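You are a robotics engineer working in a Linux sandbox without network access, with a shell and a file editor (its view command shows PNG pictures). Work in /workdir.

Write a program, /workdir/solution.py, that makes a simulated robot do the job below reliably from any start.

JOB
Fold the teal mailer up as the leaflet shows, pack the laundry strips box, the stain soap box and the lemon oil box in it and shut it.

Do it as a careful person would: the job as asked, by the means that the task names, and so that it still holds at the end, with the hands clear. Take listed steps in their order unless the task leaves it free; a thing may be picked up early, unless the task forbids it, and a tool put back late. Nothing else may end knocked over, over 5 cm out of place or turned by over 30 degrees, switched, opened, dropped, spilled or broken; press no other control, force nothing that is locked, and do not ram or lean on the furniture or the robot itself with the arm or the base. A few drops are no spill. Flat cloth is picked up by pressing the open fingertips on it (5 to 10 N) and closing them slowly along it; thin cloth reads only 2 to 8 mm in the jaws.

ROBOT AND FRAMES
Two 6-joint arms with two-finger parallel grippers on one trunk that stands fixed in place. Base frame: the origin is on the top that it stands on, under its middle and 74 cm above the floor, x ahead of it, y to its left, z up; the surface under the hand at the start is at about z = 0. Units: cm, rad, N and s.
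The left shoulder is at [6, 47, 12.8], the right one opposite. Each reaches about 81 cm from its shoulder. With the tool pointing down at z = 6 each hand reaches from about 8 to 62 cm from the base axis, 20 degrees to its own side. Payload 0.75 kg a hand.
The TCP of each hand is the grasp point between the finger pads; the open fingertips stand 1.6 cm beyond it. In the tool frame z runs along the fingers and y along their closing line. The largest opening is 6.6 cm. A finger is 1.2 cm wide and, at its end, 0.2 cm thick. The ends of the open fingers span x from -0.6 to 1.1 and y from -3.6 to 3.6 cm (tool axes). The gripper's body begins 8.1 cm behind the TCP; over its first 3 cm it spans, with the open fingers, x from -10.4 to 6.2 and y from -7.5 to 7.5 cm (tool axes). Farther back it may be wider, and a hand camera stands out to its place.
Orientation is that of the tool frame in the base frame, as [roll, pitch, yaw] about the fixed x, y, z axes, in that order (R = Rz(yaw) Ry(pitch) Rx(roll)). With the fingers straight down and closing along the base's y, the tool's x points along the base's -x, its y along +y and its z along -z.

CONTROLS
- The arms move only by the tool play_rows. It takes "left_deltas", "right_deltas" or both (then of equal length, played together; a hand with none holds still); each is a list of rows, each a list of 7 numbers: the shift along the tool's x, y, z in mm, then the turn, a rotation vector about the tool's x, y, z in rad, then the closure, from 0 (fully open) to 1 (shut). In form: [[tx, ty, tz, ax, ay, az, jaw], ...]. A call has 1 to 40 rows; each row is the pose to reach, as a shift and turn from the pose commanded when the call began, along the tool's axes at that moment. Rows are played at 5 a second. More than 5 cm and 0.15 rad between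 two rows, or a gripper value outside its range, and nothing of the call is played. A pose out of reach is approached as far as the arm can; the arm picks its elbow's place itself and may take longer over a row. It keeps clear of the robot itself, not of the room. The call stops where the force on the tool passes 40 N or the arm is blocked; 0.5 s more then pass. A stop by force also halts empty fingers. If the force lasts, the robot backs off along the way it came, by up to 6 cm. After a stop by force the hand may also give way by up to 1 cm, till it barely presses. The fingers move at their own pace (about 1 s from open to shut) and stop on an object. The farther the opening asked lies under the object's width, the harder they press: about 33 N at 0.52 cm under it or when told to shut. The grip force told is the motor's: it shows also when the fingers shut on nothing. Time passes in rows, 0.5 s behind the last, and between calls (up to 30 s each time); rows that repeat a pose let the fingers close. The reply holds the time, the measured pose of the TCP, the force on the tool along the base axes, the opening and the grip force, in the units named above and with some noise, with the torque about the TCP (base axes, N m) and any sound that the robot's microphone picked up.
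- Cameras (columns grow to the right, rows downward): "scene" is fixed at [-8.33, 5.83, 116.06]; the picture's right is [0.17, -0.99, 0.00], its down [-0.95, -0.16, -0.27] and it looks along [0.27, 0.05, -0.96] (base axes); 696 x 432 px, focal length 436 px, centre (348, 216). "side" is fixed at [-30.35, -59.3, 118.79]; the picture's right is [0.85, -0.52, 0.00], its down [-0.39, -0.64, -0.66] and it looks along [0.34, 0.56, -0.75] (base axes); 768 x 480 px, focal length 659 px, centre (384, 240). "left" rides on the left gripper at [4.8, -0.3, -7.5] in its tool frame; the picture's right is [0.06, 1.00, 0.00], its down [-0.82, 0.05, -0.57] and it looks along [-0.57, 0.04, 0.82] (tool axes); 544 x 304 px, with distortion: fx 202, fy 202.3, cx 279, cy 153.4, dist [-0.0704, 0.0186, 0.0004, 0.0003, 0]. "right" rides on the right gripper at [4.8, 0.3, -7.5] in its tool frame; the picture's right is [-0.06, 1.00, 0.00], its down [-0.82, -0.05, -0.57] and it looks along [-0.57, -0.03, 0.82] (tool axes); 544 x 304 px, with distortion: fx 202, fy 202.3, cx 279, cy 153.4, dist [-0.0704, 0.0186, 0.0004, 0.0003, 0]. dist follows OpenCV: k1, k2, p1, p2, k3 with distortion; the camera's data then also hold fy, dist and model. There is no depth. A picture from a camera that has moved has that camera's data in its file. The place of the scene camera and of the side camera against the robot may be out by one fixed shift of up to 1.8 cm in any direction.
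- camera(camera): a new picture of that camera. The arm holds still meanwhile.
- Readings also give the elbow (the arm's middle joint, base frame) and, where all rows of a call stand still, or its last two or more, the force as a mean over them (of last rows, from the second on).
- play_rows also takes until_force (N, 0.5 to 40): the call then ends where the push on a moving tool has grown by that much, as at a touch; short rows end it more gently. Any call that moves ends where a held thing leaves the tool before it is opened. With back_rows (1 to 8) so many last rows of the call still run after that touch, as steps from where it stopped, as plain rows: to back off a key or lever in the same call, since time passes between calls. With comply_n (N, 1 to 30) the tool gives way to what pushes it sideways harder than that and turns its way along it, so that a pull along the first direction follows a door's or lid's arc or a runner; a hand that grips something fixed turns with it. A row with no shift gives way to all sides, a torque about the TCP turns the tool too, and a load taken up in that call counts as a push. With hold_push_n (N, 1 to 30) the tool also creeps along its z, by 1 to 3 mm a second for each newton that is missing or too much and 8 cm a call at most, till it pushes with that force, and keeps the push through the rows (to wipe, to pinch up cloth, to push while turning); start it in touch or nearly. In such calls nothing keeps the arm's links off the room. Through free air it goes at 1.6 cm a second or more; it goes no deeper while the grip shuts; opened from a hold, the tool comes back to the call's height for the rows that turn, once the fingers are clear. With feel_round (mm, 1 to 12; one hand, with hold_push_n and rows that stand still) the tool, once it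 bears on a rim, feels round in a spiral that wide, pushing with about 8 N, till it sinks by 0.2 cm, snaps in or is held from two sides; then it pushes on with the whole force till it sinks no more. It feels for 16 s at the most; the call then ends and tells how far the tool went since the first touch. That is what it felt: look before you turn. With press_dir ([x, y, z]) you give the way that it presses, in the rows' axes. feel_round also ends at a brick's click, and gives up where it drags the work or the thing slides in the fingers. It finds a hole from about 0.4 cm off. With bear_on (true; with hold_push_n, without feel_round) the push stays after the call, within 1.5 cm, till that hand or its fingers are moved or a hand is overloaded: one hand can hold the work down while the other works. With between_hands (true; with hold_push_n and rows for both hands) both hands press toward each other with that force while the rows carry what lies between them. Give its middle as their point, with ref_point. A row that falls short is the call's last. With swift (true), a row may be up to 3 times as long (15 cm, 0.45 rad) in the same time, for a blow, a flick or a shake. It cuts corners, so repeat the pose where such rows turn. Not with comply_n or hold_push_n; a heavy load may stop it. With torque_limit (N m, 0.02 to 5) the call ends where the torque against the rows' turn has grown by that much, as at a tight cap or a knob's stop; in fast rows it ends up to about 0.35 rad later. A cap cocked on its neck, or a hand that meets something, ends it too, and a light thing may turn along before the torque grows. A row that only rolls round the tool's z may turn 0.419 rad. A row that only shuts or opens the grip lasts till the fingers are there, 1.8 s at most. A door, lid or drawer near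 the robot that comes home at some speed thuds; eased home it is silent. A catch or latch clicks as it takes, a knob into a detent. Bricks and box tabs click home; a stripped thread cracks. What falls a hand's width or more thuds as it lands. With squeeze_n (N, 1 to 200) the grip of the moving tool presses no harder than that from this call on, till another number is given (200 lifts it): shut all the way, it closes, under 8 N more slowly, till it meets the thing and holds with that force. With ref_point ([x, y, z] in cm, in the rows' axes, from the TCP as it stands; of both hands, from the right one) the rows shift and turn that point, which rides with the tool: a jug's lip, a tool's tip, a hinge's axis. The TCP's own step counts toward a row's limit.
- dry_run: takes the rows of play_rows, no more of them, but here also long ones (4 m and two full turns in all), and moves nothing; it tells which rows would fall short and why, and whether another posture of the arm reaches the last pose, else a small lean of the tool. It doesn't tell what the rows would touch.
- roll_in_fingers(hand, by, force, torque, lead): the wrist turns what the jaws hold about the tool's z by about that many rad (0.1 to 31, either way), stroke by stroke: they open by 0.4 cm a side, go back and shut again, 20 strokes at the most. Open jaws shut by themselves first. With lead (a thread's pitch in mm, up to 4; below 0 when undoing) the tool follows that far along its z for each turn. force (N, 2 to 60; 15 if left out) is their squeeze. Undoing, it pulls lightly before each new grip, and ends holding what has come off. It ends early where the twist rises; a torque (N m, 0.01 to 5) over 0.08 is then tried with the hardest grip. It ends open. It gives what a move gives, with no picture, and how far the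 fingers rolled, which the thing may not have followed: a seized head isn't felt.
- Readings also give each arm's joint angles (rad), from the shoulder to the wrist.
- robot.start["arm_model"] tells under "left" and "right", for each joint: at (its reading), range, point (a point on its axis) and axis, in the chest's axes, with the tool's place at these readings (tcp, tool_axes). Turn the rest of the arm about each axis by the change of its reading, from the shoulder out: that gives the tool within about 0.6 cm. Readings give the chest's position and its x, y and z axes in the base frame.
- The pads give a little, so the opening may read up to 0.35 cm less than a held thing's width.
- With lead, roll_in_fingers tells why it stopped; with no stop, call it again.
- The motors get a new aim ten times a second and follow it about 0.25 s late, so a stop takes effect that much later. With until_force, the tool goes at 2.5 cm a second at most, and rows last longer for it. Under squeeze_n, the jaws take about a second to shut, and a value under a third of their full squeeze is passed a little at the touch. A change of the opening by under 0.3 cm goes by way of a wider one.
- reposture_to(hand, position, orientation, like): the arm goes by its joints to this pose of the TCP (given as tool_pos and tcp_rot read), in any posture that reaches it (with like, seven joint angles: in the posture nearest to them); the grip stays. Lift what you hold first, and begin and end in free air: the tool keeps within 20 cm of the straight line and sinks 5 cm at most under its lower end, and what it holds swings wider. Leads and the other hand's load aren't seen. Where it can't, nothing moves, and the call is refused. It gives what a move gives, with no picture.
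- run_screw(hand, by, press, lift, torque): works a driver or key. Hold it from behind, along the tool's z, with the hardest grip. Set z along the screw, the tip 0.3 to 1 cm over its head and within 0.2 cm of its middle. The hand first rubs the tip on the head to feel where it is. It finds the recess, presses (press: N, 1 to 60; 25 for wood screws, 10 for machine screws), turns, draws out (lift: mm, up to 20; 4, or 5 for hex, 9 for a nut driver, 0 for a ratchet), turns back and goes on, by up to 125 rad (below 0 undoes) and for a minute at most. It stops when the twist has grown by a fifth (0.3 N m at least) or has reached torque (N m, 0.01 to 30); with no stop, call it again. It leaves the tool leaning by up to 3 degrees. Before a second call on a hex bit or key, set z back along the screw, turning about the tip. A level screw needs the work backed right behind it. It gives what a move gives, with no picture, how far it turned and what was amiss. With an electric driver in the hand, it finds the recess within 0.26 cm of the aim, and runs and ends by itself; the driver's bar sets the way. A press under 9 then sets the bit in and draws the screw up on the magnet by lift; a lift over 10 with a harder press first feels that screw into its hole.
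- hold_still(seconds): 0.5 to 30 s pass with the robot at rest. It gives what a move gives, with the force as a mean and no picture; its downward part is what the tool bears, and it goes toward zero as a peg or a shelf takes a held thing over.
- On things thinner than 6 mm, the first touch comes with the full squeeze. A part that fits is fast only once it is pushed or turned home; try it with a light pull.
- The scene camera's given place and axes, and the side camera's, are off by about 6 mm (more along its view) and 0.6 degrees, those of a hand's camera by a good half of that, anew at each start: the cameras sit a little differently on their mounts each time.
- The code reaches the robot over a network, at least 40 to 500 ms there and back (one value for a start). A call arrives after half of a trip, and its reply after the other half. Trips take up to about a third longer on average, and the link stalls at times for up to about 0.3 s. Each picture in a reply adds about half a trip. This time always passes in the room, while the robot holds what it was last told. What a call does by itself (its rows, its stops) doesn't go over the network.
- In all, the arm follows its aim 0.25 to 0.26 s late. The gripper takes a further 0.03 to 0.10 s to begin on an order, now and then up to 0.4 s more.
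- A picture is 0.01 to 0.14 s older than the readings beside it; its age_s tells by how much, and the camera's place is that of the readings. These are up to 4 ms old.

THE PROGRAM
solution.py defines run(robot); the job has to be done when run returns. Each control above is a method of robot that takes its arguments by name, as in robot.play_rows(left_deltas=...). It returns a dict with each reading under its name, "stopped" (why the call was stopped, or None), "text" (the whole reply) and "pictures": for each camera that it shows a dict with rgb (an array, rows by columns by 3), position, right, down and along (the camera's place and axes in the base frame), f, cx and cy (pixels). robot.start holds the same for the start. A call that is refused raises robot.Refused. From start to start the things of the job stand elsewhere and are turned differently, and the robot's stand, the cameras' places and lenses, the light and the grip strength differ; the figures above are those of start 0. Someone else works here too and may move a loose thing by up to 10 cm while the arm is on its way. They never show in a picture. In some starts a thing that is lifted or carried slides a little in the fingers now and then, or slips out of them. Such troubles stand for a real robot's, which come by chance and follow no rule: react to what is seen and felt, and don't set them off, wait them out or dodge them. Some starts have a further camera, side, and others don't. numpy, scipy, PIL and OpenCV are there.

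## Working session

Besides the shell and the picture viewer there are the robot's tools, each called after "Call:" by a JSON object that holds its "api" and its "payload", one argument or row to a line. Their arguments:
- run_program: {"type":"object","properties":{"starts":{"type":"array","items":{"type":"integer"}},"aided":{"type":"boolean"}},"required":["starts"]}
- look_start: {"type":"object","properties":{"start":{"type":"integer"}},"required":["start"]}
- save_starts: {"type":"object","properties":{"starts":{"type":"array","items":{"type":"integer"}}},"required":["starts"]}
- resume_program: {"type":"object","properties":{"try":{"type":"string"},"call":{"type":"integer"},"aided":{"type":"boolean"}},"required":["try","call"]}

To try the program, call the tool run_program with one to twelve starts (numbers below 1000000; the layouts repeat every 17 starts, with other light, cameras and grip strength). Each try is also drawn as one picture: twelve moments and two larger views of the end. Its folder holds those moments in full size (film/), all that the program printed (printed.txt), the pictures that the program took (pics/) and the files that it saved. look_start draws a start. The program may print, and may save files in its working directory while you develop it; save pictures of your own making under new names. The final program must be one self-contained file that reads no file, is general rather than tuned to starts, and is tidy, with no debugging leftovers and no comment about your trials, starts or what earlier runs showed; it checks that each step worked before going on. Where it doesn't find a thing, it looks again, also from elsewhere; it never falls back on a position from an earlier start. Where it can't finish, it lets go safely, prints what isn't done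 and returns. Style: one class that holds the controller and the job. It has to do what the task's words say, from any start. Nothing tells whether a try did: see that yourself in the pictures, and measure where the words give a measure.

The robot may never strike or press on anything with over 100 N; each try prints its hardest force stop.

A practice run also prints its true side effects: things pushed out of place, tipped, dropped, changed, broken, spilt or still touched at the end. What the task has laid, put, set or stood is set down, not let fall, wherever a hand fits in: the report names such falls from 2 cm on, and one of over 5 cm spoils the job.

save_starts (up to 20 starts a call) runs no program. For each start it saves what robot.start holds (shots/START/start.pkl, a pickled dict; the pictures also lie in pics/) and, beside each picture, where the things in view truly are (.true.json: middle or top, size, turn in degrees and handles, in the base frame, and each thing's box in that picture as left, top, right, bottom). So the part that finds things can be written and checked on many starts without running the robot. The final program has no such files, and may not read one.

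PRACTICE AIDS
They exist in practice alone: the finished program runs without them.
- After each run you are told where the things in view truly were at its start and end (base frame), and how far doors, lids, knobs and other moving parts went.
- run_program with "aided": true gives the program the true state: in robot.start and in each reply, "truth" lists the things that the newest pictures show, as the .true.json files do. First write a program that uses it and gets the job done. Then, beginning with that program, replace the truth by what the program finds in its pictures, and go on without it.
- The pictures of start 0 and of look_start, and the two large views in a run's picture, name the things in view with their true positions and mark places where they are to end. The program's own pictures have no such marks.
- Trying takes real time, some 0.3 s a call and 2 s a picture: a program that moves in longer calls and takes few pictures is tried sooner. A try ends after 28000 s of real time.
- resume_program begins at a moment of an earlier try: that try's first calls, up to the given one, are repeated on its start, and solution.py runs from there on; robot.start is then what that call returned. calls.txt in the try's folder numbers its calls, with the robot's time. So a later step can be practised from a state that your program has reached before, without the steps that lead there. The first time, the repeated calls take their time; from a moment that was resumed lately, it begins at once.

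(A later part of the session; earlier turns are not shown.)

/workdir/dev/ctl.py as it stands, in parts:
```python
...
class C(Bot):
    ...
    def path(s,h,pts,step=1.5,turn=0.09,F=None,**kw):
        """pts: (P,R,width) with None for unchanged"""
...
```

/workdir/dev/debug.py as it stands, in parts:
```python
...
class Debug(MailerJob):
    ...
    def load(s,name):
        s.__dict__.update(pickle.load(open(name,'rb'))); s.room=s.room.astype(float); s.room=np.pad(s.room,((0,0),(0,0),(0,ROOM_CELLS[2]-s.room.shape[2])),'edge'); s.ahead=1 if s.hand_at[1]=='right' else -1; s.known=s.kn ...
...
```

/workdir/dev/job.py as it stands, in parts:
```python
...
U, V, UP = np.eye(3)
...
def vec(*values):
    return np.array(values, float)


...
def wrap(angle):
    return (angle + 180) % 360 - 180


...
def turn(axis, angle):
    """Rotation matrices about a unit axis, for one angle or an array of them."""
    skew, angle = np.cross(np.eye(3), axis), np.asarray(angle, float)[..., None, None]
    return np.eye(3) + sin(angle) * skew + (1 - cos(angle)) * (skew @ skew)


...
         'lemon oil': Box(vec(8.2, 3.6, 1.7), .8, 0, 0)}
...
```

View /workdir/tmp/a.png

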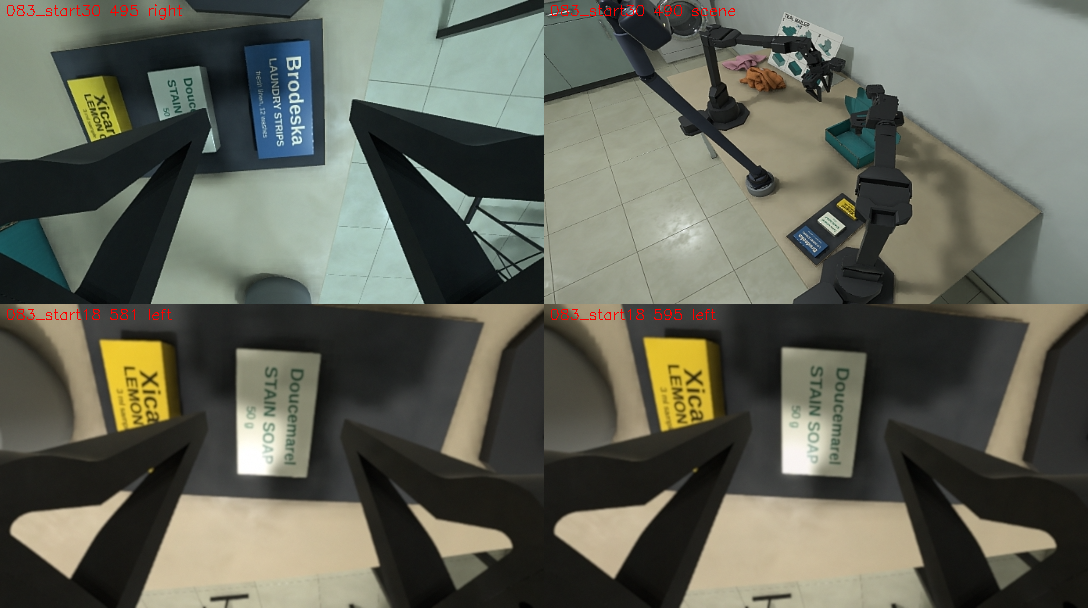

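```bash
cd /workdir; cat > tmp/w2.py <<'E'
import sys,pickle,re; sys.path.insert(0,'/workdir/dev')
from job import *
for run in sys.argv[1:]:
    recs,_,calls=pickle.load(open(f'/workdir/runs/{run}/records.pkl','rb')); L=open(f'/workdir/runs/{run}/log.txt').read()
    a,b=(int(re.search(rf'(\d+) == {k} ',L).group(1)) for k in (14,16)); T={}; prev=0; t0=0
    for c in calls:
        r=c['reading']; old=dict(T); T.update({x['name'][12:]:x for x in r['truth']}); dt=r['time_s']-t0; t0=r['time_s']
        if a<c['n']<b and c['control']=='play_rows' and dt>6.5:
            rec=[x for x in recs if x['ns'][-1]<c['n']][-1]['after']; an=rec['angle']; m=old['']; d=(vec(*m['centre'][:2],0)-rec['place']*(1,1,0))@turn(UP,m['yaw']); mv=(vec(*T['']['centre'])-m['centre'])@turn(UP,m['yaw'])
            print(run[4:],c['n'],f"dt{dt:.1f} est B{an['back']:.1f} L{an['lid']:.0f} true B{old['back wall']['now']} L{old['lid']['now']} off {d[0]:.1f},{d[1]:.1f},{wrap(m['yaw']-rec['place'][2]):.1f} | after B{T['back wall']['now']} L{T['lid']['now']} wR{T['right lid wing']['now']} wL{T['left lid wing']['now']} moved {mv[0]:.1f},{mv[1]:.1f},{T['']['yaw']-m['yaw']:.0f} w",r['left_grip_width'],r['right_grip_width'],f"at {rec['place'].round()}")
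E
python tmp/w2.py 083_start{18,21,28,32,33} 073_start3 073_start14; python - <<'E'
import sys,pickle; sys.path.insert(0,'/workdir/dev')
from job import *
_,_,calls=pickle.load(open(f'/workdir/runs/083_start33/records.pkl','rb')); T={}; last=None
for c in calls:
    now={t['name']:t for t in c['reading'].get('truth') or []}; T.update(now)
    m=T['teal mailer']; out=[]
    for n in BOXES:
        t=now.get(n+' box')
        if t and 'teal mailer' in now:
            p=(vec(*t['centre'])-m['centre'])@turn(UP,m['yaw'])
            if abs(p[0])<10 and abs(p[1])<7 and t['centre'][2]<3: out.append(f"{n[:4]} {p[0]:.1f},{t['centre'][2]:.1f}")
    if out and out!=last and c['n']<570: print(c['n'],out,c['reading']['right_grip_width']); last=out
E
```

```text
start18 762 dt8.9 est B88.8 L2 true B86.5 L3.9 off 0.3,-0.3,-0.3 | after B86.5 L2.0 wR172.0 wL0.0 moved -0.1,-0.0,-1 w 0.71 0.84 at [-21.  -5.  89.]
start18 814 dt8.9 est B91.2 L2 true B89.8 L2.4 off 0.4,-0.4,-0.4 | after B89.8 L1.4 wR96.4 wL172.0 moved 0.0,-0.1,0 w 0.82 0.75 at [-21.   2.  90.]
start21 831 dt9.2 est B87.6 L2 true B84.7 L5.8 off 0.2,-0.2,-0.3 | after B84.7 L12.3 wR34.9 wL0.1 moved -0.4,0.1,0 w 0.83 0.29 at [  29.    8. -105.]
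start21 863 dt8.7 est B94.5 L2 true B91.1 L6.8 off 0.2,-0.1,-0.4 | after B91.1 L2.5 wR172.0 wL0.1 moved -0.1,0.1,0 w 0.85 0.77 at [  29.    8. -106.]
start21 915 dt8.8 est B93.1 L2 true B90.6 L4.4 off -0.1,-0.5,-0.2 | after B90.6 L3.0 wR96.6 wL172.0 moved 0.2,-0.0,0 w 0.74 0.84 at [ 36.   5. -60.]
start28 658 dt8.8 est B89.6 L2 true B84.1 L8.5 off 0.1,-0.1,0.1 | after B84.1 L18.8 wR31.5 wL0.1 moved -0.5,0.4,0 w 0.86 0.27 at [  36.  -10. -105.]
start28 687 dt8.8 est B92.5 L2 true B91.1 L12.0 off -0.0,-0.1,-0.2 | after B91.1 L5.5 wR172.0 wL0.1 moved 0.1,0.1,0 w 0.87 0.79 at [  36.  -10. -108.]
start28 742 dt9.3 est B93.8 L2 true B88.3 L8.5 off -0.2,-0.2,-1.2 | after B88.3 L15.2 wR97.3 wL26.5 moved 0.2,0.2,0 w 0.31 0.85 at [ 33. -13. -90.]
start28 773 dt9.4 est B97.4 L2 true B89.7 L11.9 off 0.0,-0.2,0.0 | after B89.7 L15.4 wR97.3 wL28.1 moved 0.3,0.2,-1 w 0.3 0.85 at [ 32. -13. -82.]
start28 804 dt9.3 est B99.2 L2 true B90.4 L11.7 off -0.2,-0.7,-0.2 | after B90.4 L12.5 wR97.3 wL29.5 moved 0.4,0.2,0 w 0.3 0.82 at [ 32. -14. -80.]
start28 837 dt9.3 est B99.1 L2 true B90.3 L12.0 off -0.1,-0.7,-0.2 | after B90.3 L5.0 wR97.2 wL172.0 moved 0.1,0.1,0 w 0.73 0.85 at [ 32. -14. -78.]
start32 640 dt9.0 est B90.9 L2 true B87.2 L6.0 off 0.5,-0.6,-0.1 | after B87.2 L3.3 wR172.0 wL0.0 moved -0.1,-0.0,0 w 0.83 0.82 at [ 36.  -3. -91.]
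start32 674 dt9.0 est B90.3 L2 true B88.2 L3.2 off 0.1,-0.7,-0.7 | after B88.2 L3.3 wR96.7 wL172.0 moved -0.1,-0.2,1 w 0.81 0.84 at [ 36.  -3. -90.]
start33 632 dt8.8 est B86.8 L2 true B86.4 L1.3 off -0.6,0.2,0.7 | after B86.4 L0.7 wR172.0 wL0.1 moved 0.1,0.1,0 w 0.85 0.73 at [  36.   -0. -106.]
start33 677 dt8.8 est B90.1 L2 true B90.9 L-0.7 off -0.6,0.3,0.1 | after B90.9 L0.0 wR95.7 wL172.0 moved -0.1,0.0,1 w 0.75 0.84 at [ 36.  -0. -90.]
start3 710 dt8.6 est B88.6 L2 true B85.3 L5.5 off -0.2,0.2,-0.8 | after B85.3 L11.6 wR31.1 wL0.1 moved -0.3,0.4,0 w 0.83 0.34 at [  43.  -10. -104.]
start3 740 dt8.5 est B95.4 L2 true B91.1 L7.2 off -0.2,0.2,-1.4 | after B91.1 L3.3 wR172.0 wL0.1 moved -0.2,0.3,2 w 0.88 0.76 at [  43.   -9. -107.]
start3 790 dt8.6 est B91.5 L2 true B89.4 L4.5 off -0.0,0.4,-0.2 | after B89.4 L4.1 wR101.6 wL172.0 moved 0.0,0.2,0 w 0.73 0.84 at [ 46.  -7. -76.]
start14 647 dt8.4 est B86.9 L2 true B87.1 L1.4 off 0.2,0.7,-0.6 | after B87.1 L1.2 wR172.0 wL0.1 moved 0.0,-0.1,-1 w 0.88 0.81 at [  38.   -2. -104.]
start14 692 dt8.9 est B88.1 L2 true B90.3 L-1.0 off -0.2,0.8,0.2 | after B90.3 L0.3 wR94.6 wL172.0 moved -0.1,-0.2,1 w 0.8 0.86 at [ 36.  -0. -90.]
499 ['laun 4.7,1.8'] 5.26
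500 ['laun 4.8,1.1'] 6.16
528 ['laun 4.8,1.1', 'stai -5.1,1.7'] 4.72
529 ['laun 4.8,1.1', 'stai -5.2,1.2'] 5.63
557 ['laun 4.8,1.1', 'stai -5.2,1.2', 'lemo -0.3,1.2'] 3.44
558 ['laun 5.2,1.1', 'stai -5.6,1.2', 'lemo -0.3,1.2'] 3.95
```

```bash
cd /workdir; ls; wc -l src/*.py; cat src/a_base.py
```

```text
build.sh
dev
pics
runs
shots
solution.py
src
start0
tmp
  348 src/a_base.py
  256 src/b_arms.py
  404 src/c_eyes.py
  259 src/d_plan.py
  367 src/e_fold.py
  184 src/f_pack.py
 1818 total
"""Folds the teal mailer as its leaflet shows, packs the three boxes in it and shuts it.

Lengths are in cm and angles in degrees. The mailer's own frame starts at the middle of its base,
with u to its right, v toward the lid and z up; its place on the table is (x, y, yaw). A pose is
(point between the fingertips, tool rotation, jaw opening), and a path is a list of poses.
"""
import re
from collections import namedtuple
from functools import partial
from itertools import pairwise, product

import cv2
import numpy as np
from scipy import ndimage
from scipy.spatial import cKDTree
from scipy.spatial.distance import cdist
from scipy.spatial.transform import Rotation

U, V, UP = np.eye(3)


# ---------------------------------------------------------------------------------------- geometry

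def vec(*values):
    return np.array(values, float)


def sin(angle):
    return np.sin(np.radians(angle))


def cos(angle):
    return np.cos(np.radians(angle))


def atan2(y, x):
    return np.degrees(np.arctan2(y, x))


def wrap(angle):
    return (angle + 180) % 360 - 180


def length(vectors):
    return np.linalg.norm(vectors, axis=-1)


def unit(vectors):
    return vectors / (length(vectors)[..., None] + 1e-12)


def dot(first, second):
    return (first * second).sum(-1)


def apply(rotation, vectors):
    return (rotation @ vectors[..., None])[..., 0]


def turn(axis, angle):
    """Rotation matrices about a unit axis, for one angle or an array of them."""
    skew, angle = np.cross(np.eye(3), axis), np.asarray(angle, float)[..., None, None]
    return np.eye(3) + sin(angle) * skew + (1 - cos(angle)) * (skew @ skew)


def slope(azimuth, elevation):
    """Unit vector toward the given azimuth and elevation."""
    return vec(cos(azimuth) * cos(elevation), sin(azimuth) * cos(elevation), sin(elevation))


def tool(fingers, x):
    """Tool rotation with z along `fingers` and the camera's side as near to `x` as can be."""
    z = unit(fingers)
    x = unit(x - z * (x @ z))
    return np.column_stack([x, np.cross(z, x), z])


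def moved(pose, by=(0, 0, 0), back=0, opening=None):
    """The pose shifted, drawn back along the fingers, or with another opening."""
    return pose[0] + by - pose[1][:, 2] * back, pose[1], pose[2] if opening is None else opening


def swung(pose, pivot, axis, angle):
    rotation = turn(axis, angle)
    return pivot + rotation @ (pose[0] - pivot), rotation @ pose[1], pose[2]


def dense(path, step=2.0, step_turn=5.0):
    """Points, rotations and openings along a path, at most the given steps apart."""
    rows = [path[0]]
    for (p0, r0, w0), (p1, r1, w1) in zip(path, path[1:]):
        change = Rotation.from_matrix(r0.T @ r1).as_rotvec(degrees=True)
        count = max(1, int(np.ceil(max(length(p1 - p0) / step, length(change) / step_turn) - 1e-6)))
        rows += [(p0 + (p1 - p0) * t, r0 @ turn(unit(change), length(change) * t), w0 + (w1 - w0) * t)
                 for t in np.arange(1, count + 1) / count]
    return tuple(np.array(column, float) for column in zip(*rows))


def placed(points, place):
    """Points (n, 3) of the mailer's frame in the base frame, for one place or an array of them."""
    return points @ np.swapaxes(turn(UP, place[..., 2]), -1, -2) + (place * (1, 1, 0))[..., None, :]


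# ---------------------------------------------------------------------------------------- the arms

HANDS = ('left', 'right')
OTHER = {'left': 'right', 'right': 'left'}
SHOULDER = {'left': vec(6, 47, 12.8), 'right': vec(6, -47, 12.8)}
JOINT_SIGN = {'left': vec(-1, 1, 1, -1, 1, -1), 'right': np.ones(6)}
UPPER_ARM, FOREARM, WRIST_TO_TIP, TCP_TO_TIP, ELBOW_OFFSET = 30.585, 30.0, 21.6, 1.6, 11.23
JOINT_LOW = vec(-172, -100, 30, -171, -102, -171)
JOINT_HIGH = vec(172, 67, 158, 171, 123, 171)
WIDE = 6.6
CAMERA_AT = vec(4.8, 0, -9.1)
SIGHT = vec(-sin(20), 0, cos(20))

# How far a joint stays behind its command, in degrees: by friction, and per N m of weight or push.
FRICTION = vec(.14, .11, .13, .2, .29, .17)
FRICTION_PER_WEIGHT = vec(0, .10, .11, .2, 0, .3)
SAG_PER_WEIGHT = vec(0, .15, .14, .57, .48, .72)
GIVE_PER_PUSH = vec(.19, .19, .19, .57, .57, .72)

# Spheres (x, y, z from the fingertips, radius) round one finger and round the rest of the hand.
FINGER = vec((0, .1, -.4, .5), (0, .5, -1.8, .8), (0, .7, -3.3, 1.1), (0, 1, -5, 1.4), (0, 1.2, -7, 1.7))
BODY = vec((-9, 0, -13.4, 3), (-5, 0, -14.1, 1.8), (5.4, 0, -9.8, 1.2), (-1, 0, -13.1, 3.3),
           (-1, 0, -17.6, 3.3), (0, 0, -21.6, 3.6),
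           *((x, y, -10.2, 1.4) for x in (-.8, 1.8) for y in (-6.6, -4.6, -2.6, 2.6, 4.6, 6.6)))
HAND_RADII = np.r_[np.repeat(FINGER[:, 3], 2), BODY[:, 3]]
ARM_RADII = np.r_[HAND_RADII, np.full(5, 3.8)]

# Spread of the errors that are measured anew at each start: for each arm its joint offsets and its
# camera's shift and turn, then the shift and turn of the scene camera.
ERROR_SPREAD = np.r_[np.tile((1.5, 1, 1, 2, 2.5, 2, .3, .3, .6, .4, .4, .4), 2), 1.2, 1.2, 1.5, .7, .7, .7]
ERRORS_OF = {'left': slice(0, 12), 'right': slice(12, 24), 'scene': slice(24, 30)}


def forward(hand, joints):
    """Fingertip point, tool rotation, and a point on and the direction of each joint's axis."""
    q = np.moveaxis(joints, -1, 0)
    plane = turn(UP, q[0])
    fore = plane @ turn(V, q[1] + q[2])
    roll = fore @ turn(UP, q[3])
    rotation = roll @ turn(V, q[4]) @ turn(UP, q[5])
    elbow = SHOULDER[hand] + UPPER_ARM * (plane @ turn(V, q[1] + ELBOW_OFFSET))[..., 2]
    wrist = elbow + FOREARM * fore[..., 2]
    shoulder = np.broadcast_to(SHOULDER[hand], elbow.shape)
    pivots = np.stack([shoulder, shoulder, elbow, wrist, wrist, wrist], -2)
    axes = np.stack([plane[..., 2], plane[..., 1], plane[..., 1], fore[..., 2], roll[..., 1],
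                     rotation[..., 2]], -2)
    return wrist + WRIST_TO_TIP * rotation[..., 2], rotation, pivots, axes


def inverse(hand, points, rotations):
    """Joint angles (2, ..., n, 6) along paths of n poses for both wrist postures, and their slack.

    The slack is the distance in degrees from the nearest joint limit or awkward posture.
    """
    wrist = points - WRIST_TO_TIP * rotations[..., 2] - SHOULDER[hand]
    radius = length(wrist[..., :2])
    stretch = (dot(wrist, wrist) - UPPER_ARM ** 2 - FOREARM ** 2) / (2 * UPPER_ARM * FOREARM)
    bend = np.degrees(np.arccos(np.clip(stretch, -1, 1)))
    lean = atan2(radius, wrist[..., 2]) - atan2(FOREARM * sin(bend), UPPER_ARM + FOREARM * cos(bend))
    heading = atan2(wrist[..., 1], wrist[..., 0])
    rest = turn(V, -lean - bend) @ turn(UP, -heading) @ rotations
    pitch = np.degrees(np.arccos(np.clip(rest[..., 2, 2], -1, 1)))
    joints = np.stack([heading, lean - ELBOW_OFFSET, bend + ELBOW_OFFSET,
                       atan2(rest[..., 1, 2], rest[..., 0, 2]), pitch,
                       atan2(rest[..., 2, 1], -rest[..., 2, 0])], -1)
    flipped = wrap(joints * (1, 1, 1, 1, -1, 1) + (0, 0, 0, 180, 0, 180))
    joints = np.unwrap(np.stack([joints, flipped]), period=360, axis=-2)
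    slack = np.minimum(joints - JOINT_LOW, JOINT_HIGH - joints).min(-1)
    awkward = np.minimum(np.minimum(pitch - 14, 2 * (radius - 17)), 200 * (1 - stretch))
    return joints, np.minimum(slack, awkward)


def hand_spheres(points, rotations, openings):
    """Centres of the spheres of HAND_RADII, from the fingertips back."""
    mirror = np.tile(vec((1, 1, 1), (1, -1, 1)), (len(FINGER), 1))
    half = np.asarray(openings, float)[..., None, None] / 2
    fingers = (np.repeat(FINGER[:, :3], 2, axis=0) + half * V) * mirror
    back = np.swapaxes(rotations, -1, -2)
    return points[..., None, :] + np.concatenate([fingers @ back, BODY[:, :3] @ back], -2)


def arm_spheres(hand, joints, opening):
    """Centres of the spheres of ARM_RADII: the hand's, then the forearm's."""
    tip, rotation, pivots, _ = forward(hand, joints)
    elbow, wrist = pivots[..., 2:3, :], pivots[..., 3:4, :]
    forearm = wrist + (elbow - wrist) * np.linspace(.2, 1, 5)[:, None]
    return np.concatenate([hand_spheres(tip, rotation, opening), forearm], -2)


def gap_between(first, second, radii):
    """Least gap between two stacks of sphere centres that have the same radii."""
    gaps = cdist(first.reshape(-1, 3), second.reshape(-1, 3)).reshape(-1, len(radii), second.size // 3)
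    return (gaps - radii[:, None] - np.resize(radii, second.size // 3)).min()


# -------------------------------------------------------------------------------------- the mailer

MID = 0.15                       # half the card's thickness
HALF_U, HALF_V = 10.33, 6.4      # half the base
WALL, WALL_TOP, INNER_WALL, FRONT_WALL = 7.09, 0.67, 6.7, 6.9
LID_HINGE, TUCK_HINGE, WING_HINGE, EAR_HINGE = 13.5, 25.97, 9.2, 10.0
SIDES = (1, -1)                  # right, left
FINISHED = {'outer': 90., 'top': 82.5, 'inner': 97., 'front ear': 90., 'back ear': 90.}    # a latched side


def blank_panels():
    """Each panel of the flat blank: its parent, a point on its hinge, the hinge's axis, its outline."""
    def both(half):
        return half + [(-u, v) for u, v in half[::-1]]

    def mirrored(outline, across, along=1):
        return [(across * u, along * v) for u, v in outline][::across * along]

    ear = [(10, 6.75), (15.4, 6.75), (15.75, 7.1), (15.75, 11.7), (13.45, 12.95), (10, 13.2)]
    wing = [(9.2, 13.9), (10.6, 14.35), (11.45, 14.8), (12.7, 15.8), (13.8, 17.1), (14.7, 18.4),
            (15.2, 19.2), (15.2, 23.2), (9.2, 25.3)]
    panels = {
        'base': (None, (0, 0), U, both([(10.33, -6.4), (10.33, 6.4)])),
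        'front': ('base', (0, -HALF_V), -U,
                  both([(.01, -12.3), (.7, -12.6), (1, -13.3), (10, -13.3), (10, -6.4)])),
        'back': ('base', (0, HALF_V), U, both([(10, 6.4), (10, 13.5)])),
        'lid': ('back', (0, LID_HINGE), U, both([(9.2, 13.5), (9.2, 25.97)])),
        'tuck': ('lid', (0, TUCK_HINGE), U,
                 both([(8.65, 25.97), (8.65, 30.4), (8.4, 31.4), (7.7, 32.1), (6.65, 32.4)])),
    }
    for side in SIDES:
        for name, parent, hinge, outline in (
                ('outer', 'base', 10.33, [(10.33, -6.45), (17.42, -6.45), (17.42, 6.45), (10.33, 6.45)]),
                ('top', ('outer', side), 17.42, [(17.42, -6.1), (18.09, -6.1), (18.09, 6.1), (17.42, 6.1)]),
                ('inner', ('top', side), 18.09, [(18.09, -6.05), (24.8, -5.75), (24.8, 5.75), (18.09, 6.05)]),
                ('front ear', 'front', EAR_HINGE, mirrored(ear, 1, -1)),
                ('back ear', 'back', EAR_HINGE, ear),
                ('wing', 'lid', WING_HINGE, wing)):
            panels[name, side] = (parent, (side * hinge, 0), -side * V, mirrored(outline, side))
    return {name: (parent, vec(*pivot, MID), axis, np.c_[outline, np.full(len(outline), MID)])
            for name, (parent, pivot, axis, outline) in panels.items()}


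PANELS = blank_panels()
NAMES = list(PANELS)
HINGES = NAMES[1:]
PANEL_MAP = np.full((700, 700), -1, np.int32)
for _number, _panel in enumerate(PANELS.values()):
    cv2.fillPoly(PANEL_MAP, [np.int32((_panel[3][:, :2] + 35) * 160 - 8)], _number, shift=4)


def panel_at(points):
    """Number of the panel that covers each point of the flat blank, or -1."""
    cells = np.clip((points[..., :2] + 35) * 10, 0, 699).astype(int)
    return PANEL_MAP[cells[..., 1], cells[..., 0]]


def blank_samples():
    """Points along all edges with their outward normals and panels, and points all over the faces."""
    edges = []
    for number, (_, _, _, outline) in enumerate(PANELS.values()):
        for start, end in zip(outline, np.roll(outline, -1, axis=0)):
            count = max(1, int(length(end - start) / .8))
            normal = np.cross(unit(end - start), UP)
            edges += [(start + (end - start) * (k + .5) / count, normal, number) for k in range(count)]
    faces = vec(*product(np.arange(-24.5, 25, 1.4), np.arange(-12.7, 33, 1.4), [MID]))
    return *(np.array(column) for column in zip(*edges)), faces[panel_at(faces) >= 0]


EDGE, EDGE_NORMAL, EDGE_PANEL, FACE = blank_samples()
EDGE_IS_CUT = panel_at(EDGE + .17 * EDGE_NORMAL) < 0
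FACE_PANEL = panel_at(FACE)
CARD, CARD_PANEL = np.r_[EDGE, FACE], np.r_[EDGE_PANEL, FACE_PANEL]


def panel_frames(angles):
    """Rotation and shift of each panel from the flat blank to the mailer with these hinge angles."""
    frames = {'base': (np.eye(3), np.zeros(3))}
    for name in HINGES:
        parent, pivot, axis, _ = PANELS[name]
        (rotation, shift), fold = frames[parent], turn(axis, angles[name])
        frames[name] = rotation @ fold, shift + rotation @ (pivot - fold @ pivot)
    return tuple(np.array(column) for column in zip(*frames.values()))


def folded(frames, points, panels):
    return apply(frames[0][panels], points) + frames[1][panels]


def card_distance(frames, eye, points):
    """How far from the eye the ray to each point first meets the card; infinite where it doesn't."""
    rotations, shifts = frames
    eyes = apply(np.swapaxes(rotations, 1, 2), eye - shifts)[:, None]
    rays = unit(points - eye) @ rotations
    distance = (MID - eyes[..., 2]) / (rays[..., 2] + 1e-9)
    met = panel_at(eyes + rays * distance[..., None]) == np.arange(len(NAMES))[:, None]
    return np.where(met & (distance > 0), distance, np.inf).min(0)


# A wall is worked in the upright plane across its hinge, in (inward, up) coordinates.

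def along(angle):
    """Direction of a wall that is raised by this angle."""
    return vec(-cos(angle), sin(angle))


def outside(angle):
    """Normal of the outer face of a wall that is raised by this angle."""
    return vec(-sin(angle), -cos(angle))


def on_wall(angle, radius, offset=0.):
    return vec(0, MID) + radius * along(angle) + offset * outside(angle)


def on_inner_wall(outer, top, rolled, radius):
    """Point on the inner side wall, which is `rolled` against the outer one by way of the wall top."""
    return on_wall(outer, WALL) + WALL_TOP * along(outer + top) + radius * along(outer + rolled)


def section(origin, inward, flip):
    """Maker of poses in the plane across a hinge; `flip` tells which way the camera faces."""
    axis = np.cross(UP, inward)

    def pose(point, elevation, opening=0., finger=0, slant=0):
        """`point` lies between the fingers, or at the tip of the outer (1) or inner (-1) one."""
        point = point - finger * outside(elevation) * opening / 2
        rotation = turn(axis, elevation - 90) @ tool(axis * sin(slant) - UP * cos(slant), flip * axis)
        return origin + inward * point[0] + UP * point[1], rotation, opening
    return pose


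# ------------------------------------------------------------------------ the boxes and the room

# A box's size, how high it is gripped, where it goes across the mailer and how it leans as it is set down.
Box = namedtuple('Box', 'size grip u lean')
BOXES = {'laundry strips': Box(vec(10, 5.4, 1.6), .5, 4.95, 14),
         'stain soap': Box(vec(7.8, 4.8, 1.7), .5, -5.3, -14),
         'lemon oil': Box(vec(8.2, 3.6, 1.7), .8, 0, 0)}
BOX_V = 0.5
BOARD_TOP = 0.9

CELL, ROOM_CORNER, ROOM_CELLS = 1.25, vec(-65, -80, 0), (116, 129, 44)
ROOM_POINTS = ROOM_CORNER + CELL * np.stack(np.indices(ROOM_CELLS), -1)
MAST_LEAN = vec(.36, 0)                                 # the robot's mast slants backward
HEAD_AT, HEAD_RADIUS = vec(-13, 0, 68), 11              # and carries a head
FEET = vec((0, 0, 5.5), (6, 47, 10), (6, -47, 10))      # x, y and radius of what the robot stands on

# One way for a hand to do its part of a step, in the mailer's frame.
Way = namedtuple('Way', 'hand stages poses spheres margin dislike')
```

```bash
cd /workdir; cat src/b_arms.py
```

```text
class MailerJob:
    """Controller and job.

    A step that is interrupted or doesn't take is let go of, looked at and tried again
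    (InterruptedError); one that can't be done ends the job (RuntimeError).
    """

    def __init__(self, robot):
        self.robot, self.reading = robot, robot.start
        self.snags = InterruptedError, robot.Refused
        self.random = np.random.default_rng(0)
        self.errors = np.zeros(len(ERROR_SPREAD))
        self.certainty = np.diag(ERROR_SPREAD ** -2.)
        self.aim = {hand: self.joints(hand) for hand in HANDS}
        self.opening = {hand: self.width(hand) for hand in HANDS}
        self.last_way = {hand: np.zeros(6) for hand in HANDS}
        self.sent = {}               # TCP pose last commanded
        self.watching = {}           # place of the mailer that a parked hand looks at
        self.engaged = []            # hands that are at or in the work
        self.clicked = False
        self.place = np.zeros(3)
        self.angle = dict.fromkeys(HINGES, 0.)
        self.known = {'lid': 0.}     # hinge angles that need no measuring
        self.latched = []            # sides whose wall is finished
        self.boxes = {}              # name: x, y, yaw, height of the top
        self.packed = {}             # name: u, v, yaw in the mailer
        self.survey_views = []
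        self.scene_eye = None
        self.room = None             # distance from everything else on the table
        self.ahead = 1               # whether the table lies ahead of the robot or behind it
        self.hand_at = None          # the hand on each side of the mailer

    # ------------------------------------------------------------------------------- moving an arm

    def call(self, control, **arguments):
        self.reading = getattr(self.robot, control)(**arguments)
        self.clicked |= 'click' in str(self.reading.get('heard'))
        short = any('out of reach' in key for key in self.reading)
        return self.reading.get('stopped') or ('a pose was out of reach' if short else None)

    def width(self, hand):
        return self.reading[hand + '_grip_width']

    def offsets(self, hand):
        return self.errors[ERRORS_OF[hand]][:6]

    def joints(self, hand):
        """The arm's true joint angles."""
        read = np.degrees(np.delete(self.reading[hand + '_joint angles'], 2))
        return read * JOINT_SIGN[hand] + self.offsets(hand)

    def pose(self, hand):
        """The pose that the hand was last sent to."""
        return *forward(hand, self.aim[hand])[:2], self.opening[hand]

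    def command(self, hand, joints, forces=0 * UP):
        """TCP poses to send so that the soft arm truly passes these joint angles, exerting these forces."""
        tip, rotation, pivots, axes = forward(hand, joints)

        def torque(point, force):
            return dot(axes, np.cross(point[:, None] - pivots, force[..., None, :])) / 100

        weight = (torque(pivots[:, 1:3].mean(1), -7.8 * UP) * (1, 1, 0, 0, 0, 0)
                  + torque(pivots[:, 2:4].mean(1), -6.9 * UP) * (1, 1, 1, 0, 0, 0)
                  + torque(tip + rotation @ vec(-.8, 0, -13.6), -8.8 * UP))
        ways = []
        for row in joints:
            self.last_way[hand] = np.clip(self.last_way[hand] + (row - self.aim[hand]) / .17, -1, 1)
            self.aim[hand] = row
            ways.append(self.last_way[hand])
        tip, rotation, _, _ = forward(hand, (
            joints - self.offsets(hand) - SAG_PER_WEIGHT * weight + GIVE_PER_PUSH * torque(tip, forces)
            + ways * (FRICTION + FRICTION_PER_WEIGHT * abs(weight))))
        return tip - TCP_TO_TIP * rotation[..., 2], rotation

    def reposture(self, hand, joints, splits=2):
        """Moves straight in joint space, in halves where the robot won't do it at once."""
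        start = self.aim[hand]
        (point,), (rotation,) = self.command(hand, joints[None])
        try:
            stopped = self.call('reposture_to', hand=hand, position=point.tolist(),
                                orientation=Rotation.from_matrix(rotation).as_euler('xyz').tolist(),
                                like=np.insert(np.radians(joints * JOINT_SIGN[hand]), 2, 0).tolist())
        except self.robot.Refused:
            self.aim[hand] = start
            if not splits:
                raise
            half = (start + joints) / 2
            half[4] = np.copysign(max(abs(half[4]), 18), half[4])
            self.reposture(hand, half, splits - 1)
            self.reposture(hand, joints, splits - 1)
            return
        self.sent[hand] = point, rotation
        if stopped:
            self.aim[hand] = self.joints(hand)
            raise InterruptedError(stopped)

    def follow(self, hand, path, push=0, step=1.5, fragile=False, thrust=0 * UP):
        """Runs a path of the base frame, pressing down with `push` newtons where it touches.

        `thrust` is a further force for each pose. Card that slips from the fingers is no reason to
        stop, unless the load is `fragile`.
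        """
        self.watching.pop(hand, None)
        efforts = np.c_[[pose[2] for pose in path], np.broadcast_to(thrust - push * UP, (len(path), 3))]
        poses = [(*self.pose(hand)[:2], np.r_[self.opening[hand], efforts[0, 1:]]),
                 *((*pose[:2], effort) for pose, effort in zip(path, efforts))]
        points, rotations, efforts = (part[1:] for part in dense(poses, step, 4.5))
        openings, forces = efforts[:, 0], efforts[:, 1:]
        joints = min(inverse(hand, points, rotations)[0], key=lambda way: length(way[0] - self.aim[hand]))
        commands = zip(*self.command(hand, joints, forces), np.c_[openings, np.arange(len(joints))])
        commands = dense([(*self.sent[hand], vec(self.opening[hand], 0)), *commands], 4.5, 8)
        for first in range(1, len(commands[0]), 40):
            (origin, axes), (shifts, turns, jaws) = self.sent[hand], (part[first:first + 40] for part in commands)
            deltas = np.c_[(shifts - origin) @ axes * 10, Rotation.from_matrix(axes.T @ turns).as_rotvec(),
                           np.clip(1 - jaws[:, 0] / WIDE, 0, 1)]
            stopped = self.call('play_rows', **{hand + '_deltas': deltas.tolist()})
            self.sent[hand], self.opening[hand] = (shifts[-1], turns[-1]), jaws[-1, 0]
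            if stopped:
                row = re.search(r'row (\d+)', stopped)
                self.opening[hand], reached = jaws[min(int(row.group(1)), len(jaws)) - 1 if row else -1]
                if fragile or 'left the tool' not in stopped or OTHER[hand] + ' hand' in stopped:
                    raise InterruptedError(stopped)
                self.reposture(hand, self.joints(hand))
                rest = slice(int(reached), None)
                self.follow(hand, list(zip(points, rotations, openings))[rest], 0, step, thrust=forces[rest])
                return

    def work(self, hand, path, thrust=0 * UP, **manner):
        """Runs a path of the mailer's frame."""
        self.follow(hand, self.on_table(path), thrust=thrust @ turn(UP, -self.place[2]), **manner)

    def on_table(self, path, place=None):
        place = self.place if place is None else place
        return [(placed(point[None], place)[0], turn(UP, place[2]) @ rotation, opening)
                for point, rotation, opening in path]

    def unplaced(self, points):
        """Points of the base frame in the mailer's frame."""
        return (points - self.place * (1, 1, 0)) @ turn(UP, self.place[2])

    def jaws(self, hand, opening, squeeze=200):
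        row = [0.] * 6 + [float(np.clip(1 - opening / WIDE, 0, 1))]
        stopped = self.call('play_rows', **{hand + '_deltas': [row, row]}, squeeze_n=squeeze)
        self.opening[hand] = min(opening, WIDE)
        if stopped and 'left the tool' not in stopped:
            raise InterruptedError(stopped)
        if stopped:
            self.reposture(hand, self.aim[hand])

    def withdraw(self, hand, distance=8):
        """Stops pressing, lets go of whatever is in the jaws and draws the fingers out."""
        if self.width(hand) > self.opening[hand] + .1:
            self.follow(hand, [self.pose(hand)])
            self.jaws(hand, self.width(hand) + 3)
        pose = moved(self.pose(hand), .5 * UP)
        self.follow(hand, [pose, moved(pose, back=distance)], step=2.5)
        self.engaged.remove(hand)

    def let_go(self):
        """After a mishap: takes the hands out from wherever they have got to."""
        for hand in self.engaged[::-1]:
            for _ in range(3):
                try:
                    self.reposture(hand, self.joints(hand))
                    self.withdraw(hand)
                    break
                except self.snags as snag:
                    print(f'The {hand} hand met something on its way out: {snag}')
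        self.engaged = []
        self.watching = {}

    # ------------------------------------------------------------------------- keeping out of harm

    def card(self, angles=None, without=()):
        """Points all over the mailer in its own frame, optionally with other hinge angles."""
        points = folded(panel_frames({**self.angle, **(angles or {})}), CARD, CARD_PANEL)
        return points[~np.isin(CARD_PANEL, [NAMES.index(name) for name in without])]

    def room_at(self, points):
        cells = np.clip(np.rint((points - ROOM_CORNER) / CELL).astype(int), 0, np.subtract(ROOM_CELLS, 1))
        return self.room[cells[..., 0], cells[..., 1], cells[..., 2]]

    def clearance(self, hand, opening, coming=()):
        """Function that tells how far the arm at given joint angles stays from all it could hit.

        `coming` holds the other arm's spheres at poses that it is about to take.
        """
        card = cKDTree(placed(self.card(), self.place))
        other = np.concatenate([arm_spheres(OTHER[hand], self.aim[OTHER[hand]], self.opening[OTHER[hand]]),
                                *coming[::len(coming) // 14 + 1]])

        def gap(joints):
            centres = arm_spheres(hand, joints, opening)
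            apart = (cdist(centres.reshape(-1, 3), other) - np.resize(ARM_RADII, len(other))).min(-1)
            apart = apart.reshape(centres.shape[:-1]) - 1
            room = np.minimum(self.room_at(centres), length(centres - HEAD_AT) - HEAD_RADIUS)
            room[..., -3:] = np.inf                      # the elbow is always over the arm's own foot
            nearest = np.minimum.reduce([card.query(centres)[0] - .3, apart, room, centres[..., 2] - 1])
            return (nearest - ARM_RADII).min(-1)
        return gap

    def free_way(self, hand, goal, opening, margin, straight):
        """Postures by which the arm gets to the goal through free air, and by how much it lacks the margin."""
        start, gap = self.aim[hand], self.clearance(hand, opening)

        def safety(way):
            joints = np.concatenate([np.linspace(a, b, int(abs(b - a).max() / 5) + 8)
                                     for a, b in zip(way, way[1:])])
            gaps, travel = gap(joints), np.r_[0, np.cumsum(length(np.diff(forward(hand, joints)[0], axis=0)))]
            from_ends = np.minimum(gaps[0] + .25 * travel, gaps[-1] + .25 * (travel[-1] - travel)) - .4
            return (gaps - np.minimum(from_ends, margin)).min()

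        def detour(point, spread):
            via = point + spread * (self.random.normal(0, (12, 10, 12, 12, 12, 20)) - (0, 14, 0, 0, 0, 0))
            via[4] = np.copysign(max(abs(via[4]), 18), via[4])
            return np.clip(via, JOINT_LOW + 5, JOINT_HIGH - 5)

        best = safety([start, goal]) if straight else -np.inf, [start, goal]
        for spread in np.linspace(.4, 2, 150):
            if best[0] >= 0:
                break
            shares = ([.5], [.15], [.85], [0, 1], [.1, .5, .9])[self.random.integers(5)]
            way = [start, *(detour(start + (goal - start) * share, spread) for share in shares), goal]
            if inverse(hand, *forward(hand, np.array(way[1:-1]))[:2])[1].max(0).min() > -5:
                best = max(best, (safety(way), way), key=lambda option: option[0])
        return best[1][1:], -best[0]

    def transit(self, hand, goal, opening=None, margin=2.5):
        """Takes the arm to the given joint angles, by another way if the robot refuses one."""
        opening = self.opening[hand] if opening is None else opening
        self.watching.pop(hand, None)
        for refusals in range(4):
            widest = max(opening, self.opening[hand], self.width(hand))
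            try:
                for joints in self.free_way(hand, goal, widest, margin, not refusals)[0]:
                    self.reposture(hand, joints)
                break
            except self.robot.Refused:
                if refusals == 3:
                    raise
        if abs(opening - self.opening[hand]) > .05:
            self.jaws(hand, opening)

    def posture(self, hand, path):
        """Joint angles along a path of the base frame, in the better wrist posture, and their slack."""
        joints, slack = inverse(hand, *dense(path)[:2])
        slack = slack.min(-1)
        better = np.argmax(np.minimum(slack, 15) - .005 * length(joints[:, 0] - self.aim[hand]))
        return joints[better], slack[better]

    def approach(self, hand, path):
        """Brings the hand to the first pose of a path, in a posture from which it can run it all."""
        self.transit(hand, self.posture(hand, path)[0][0], path[0][2])
```

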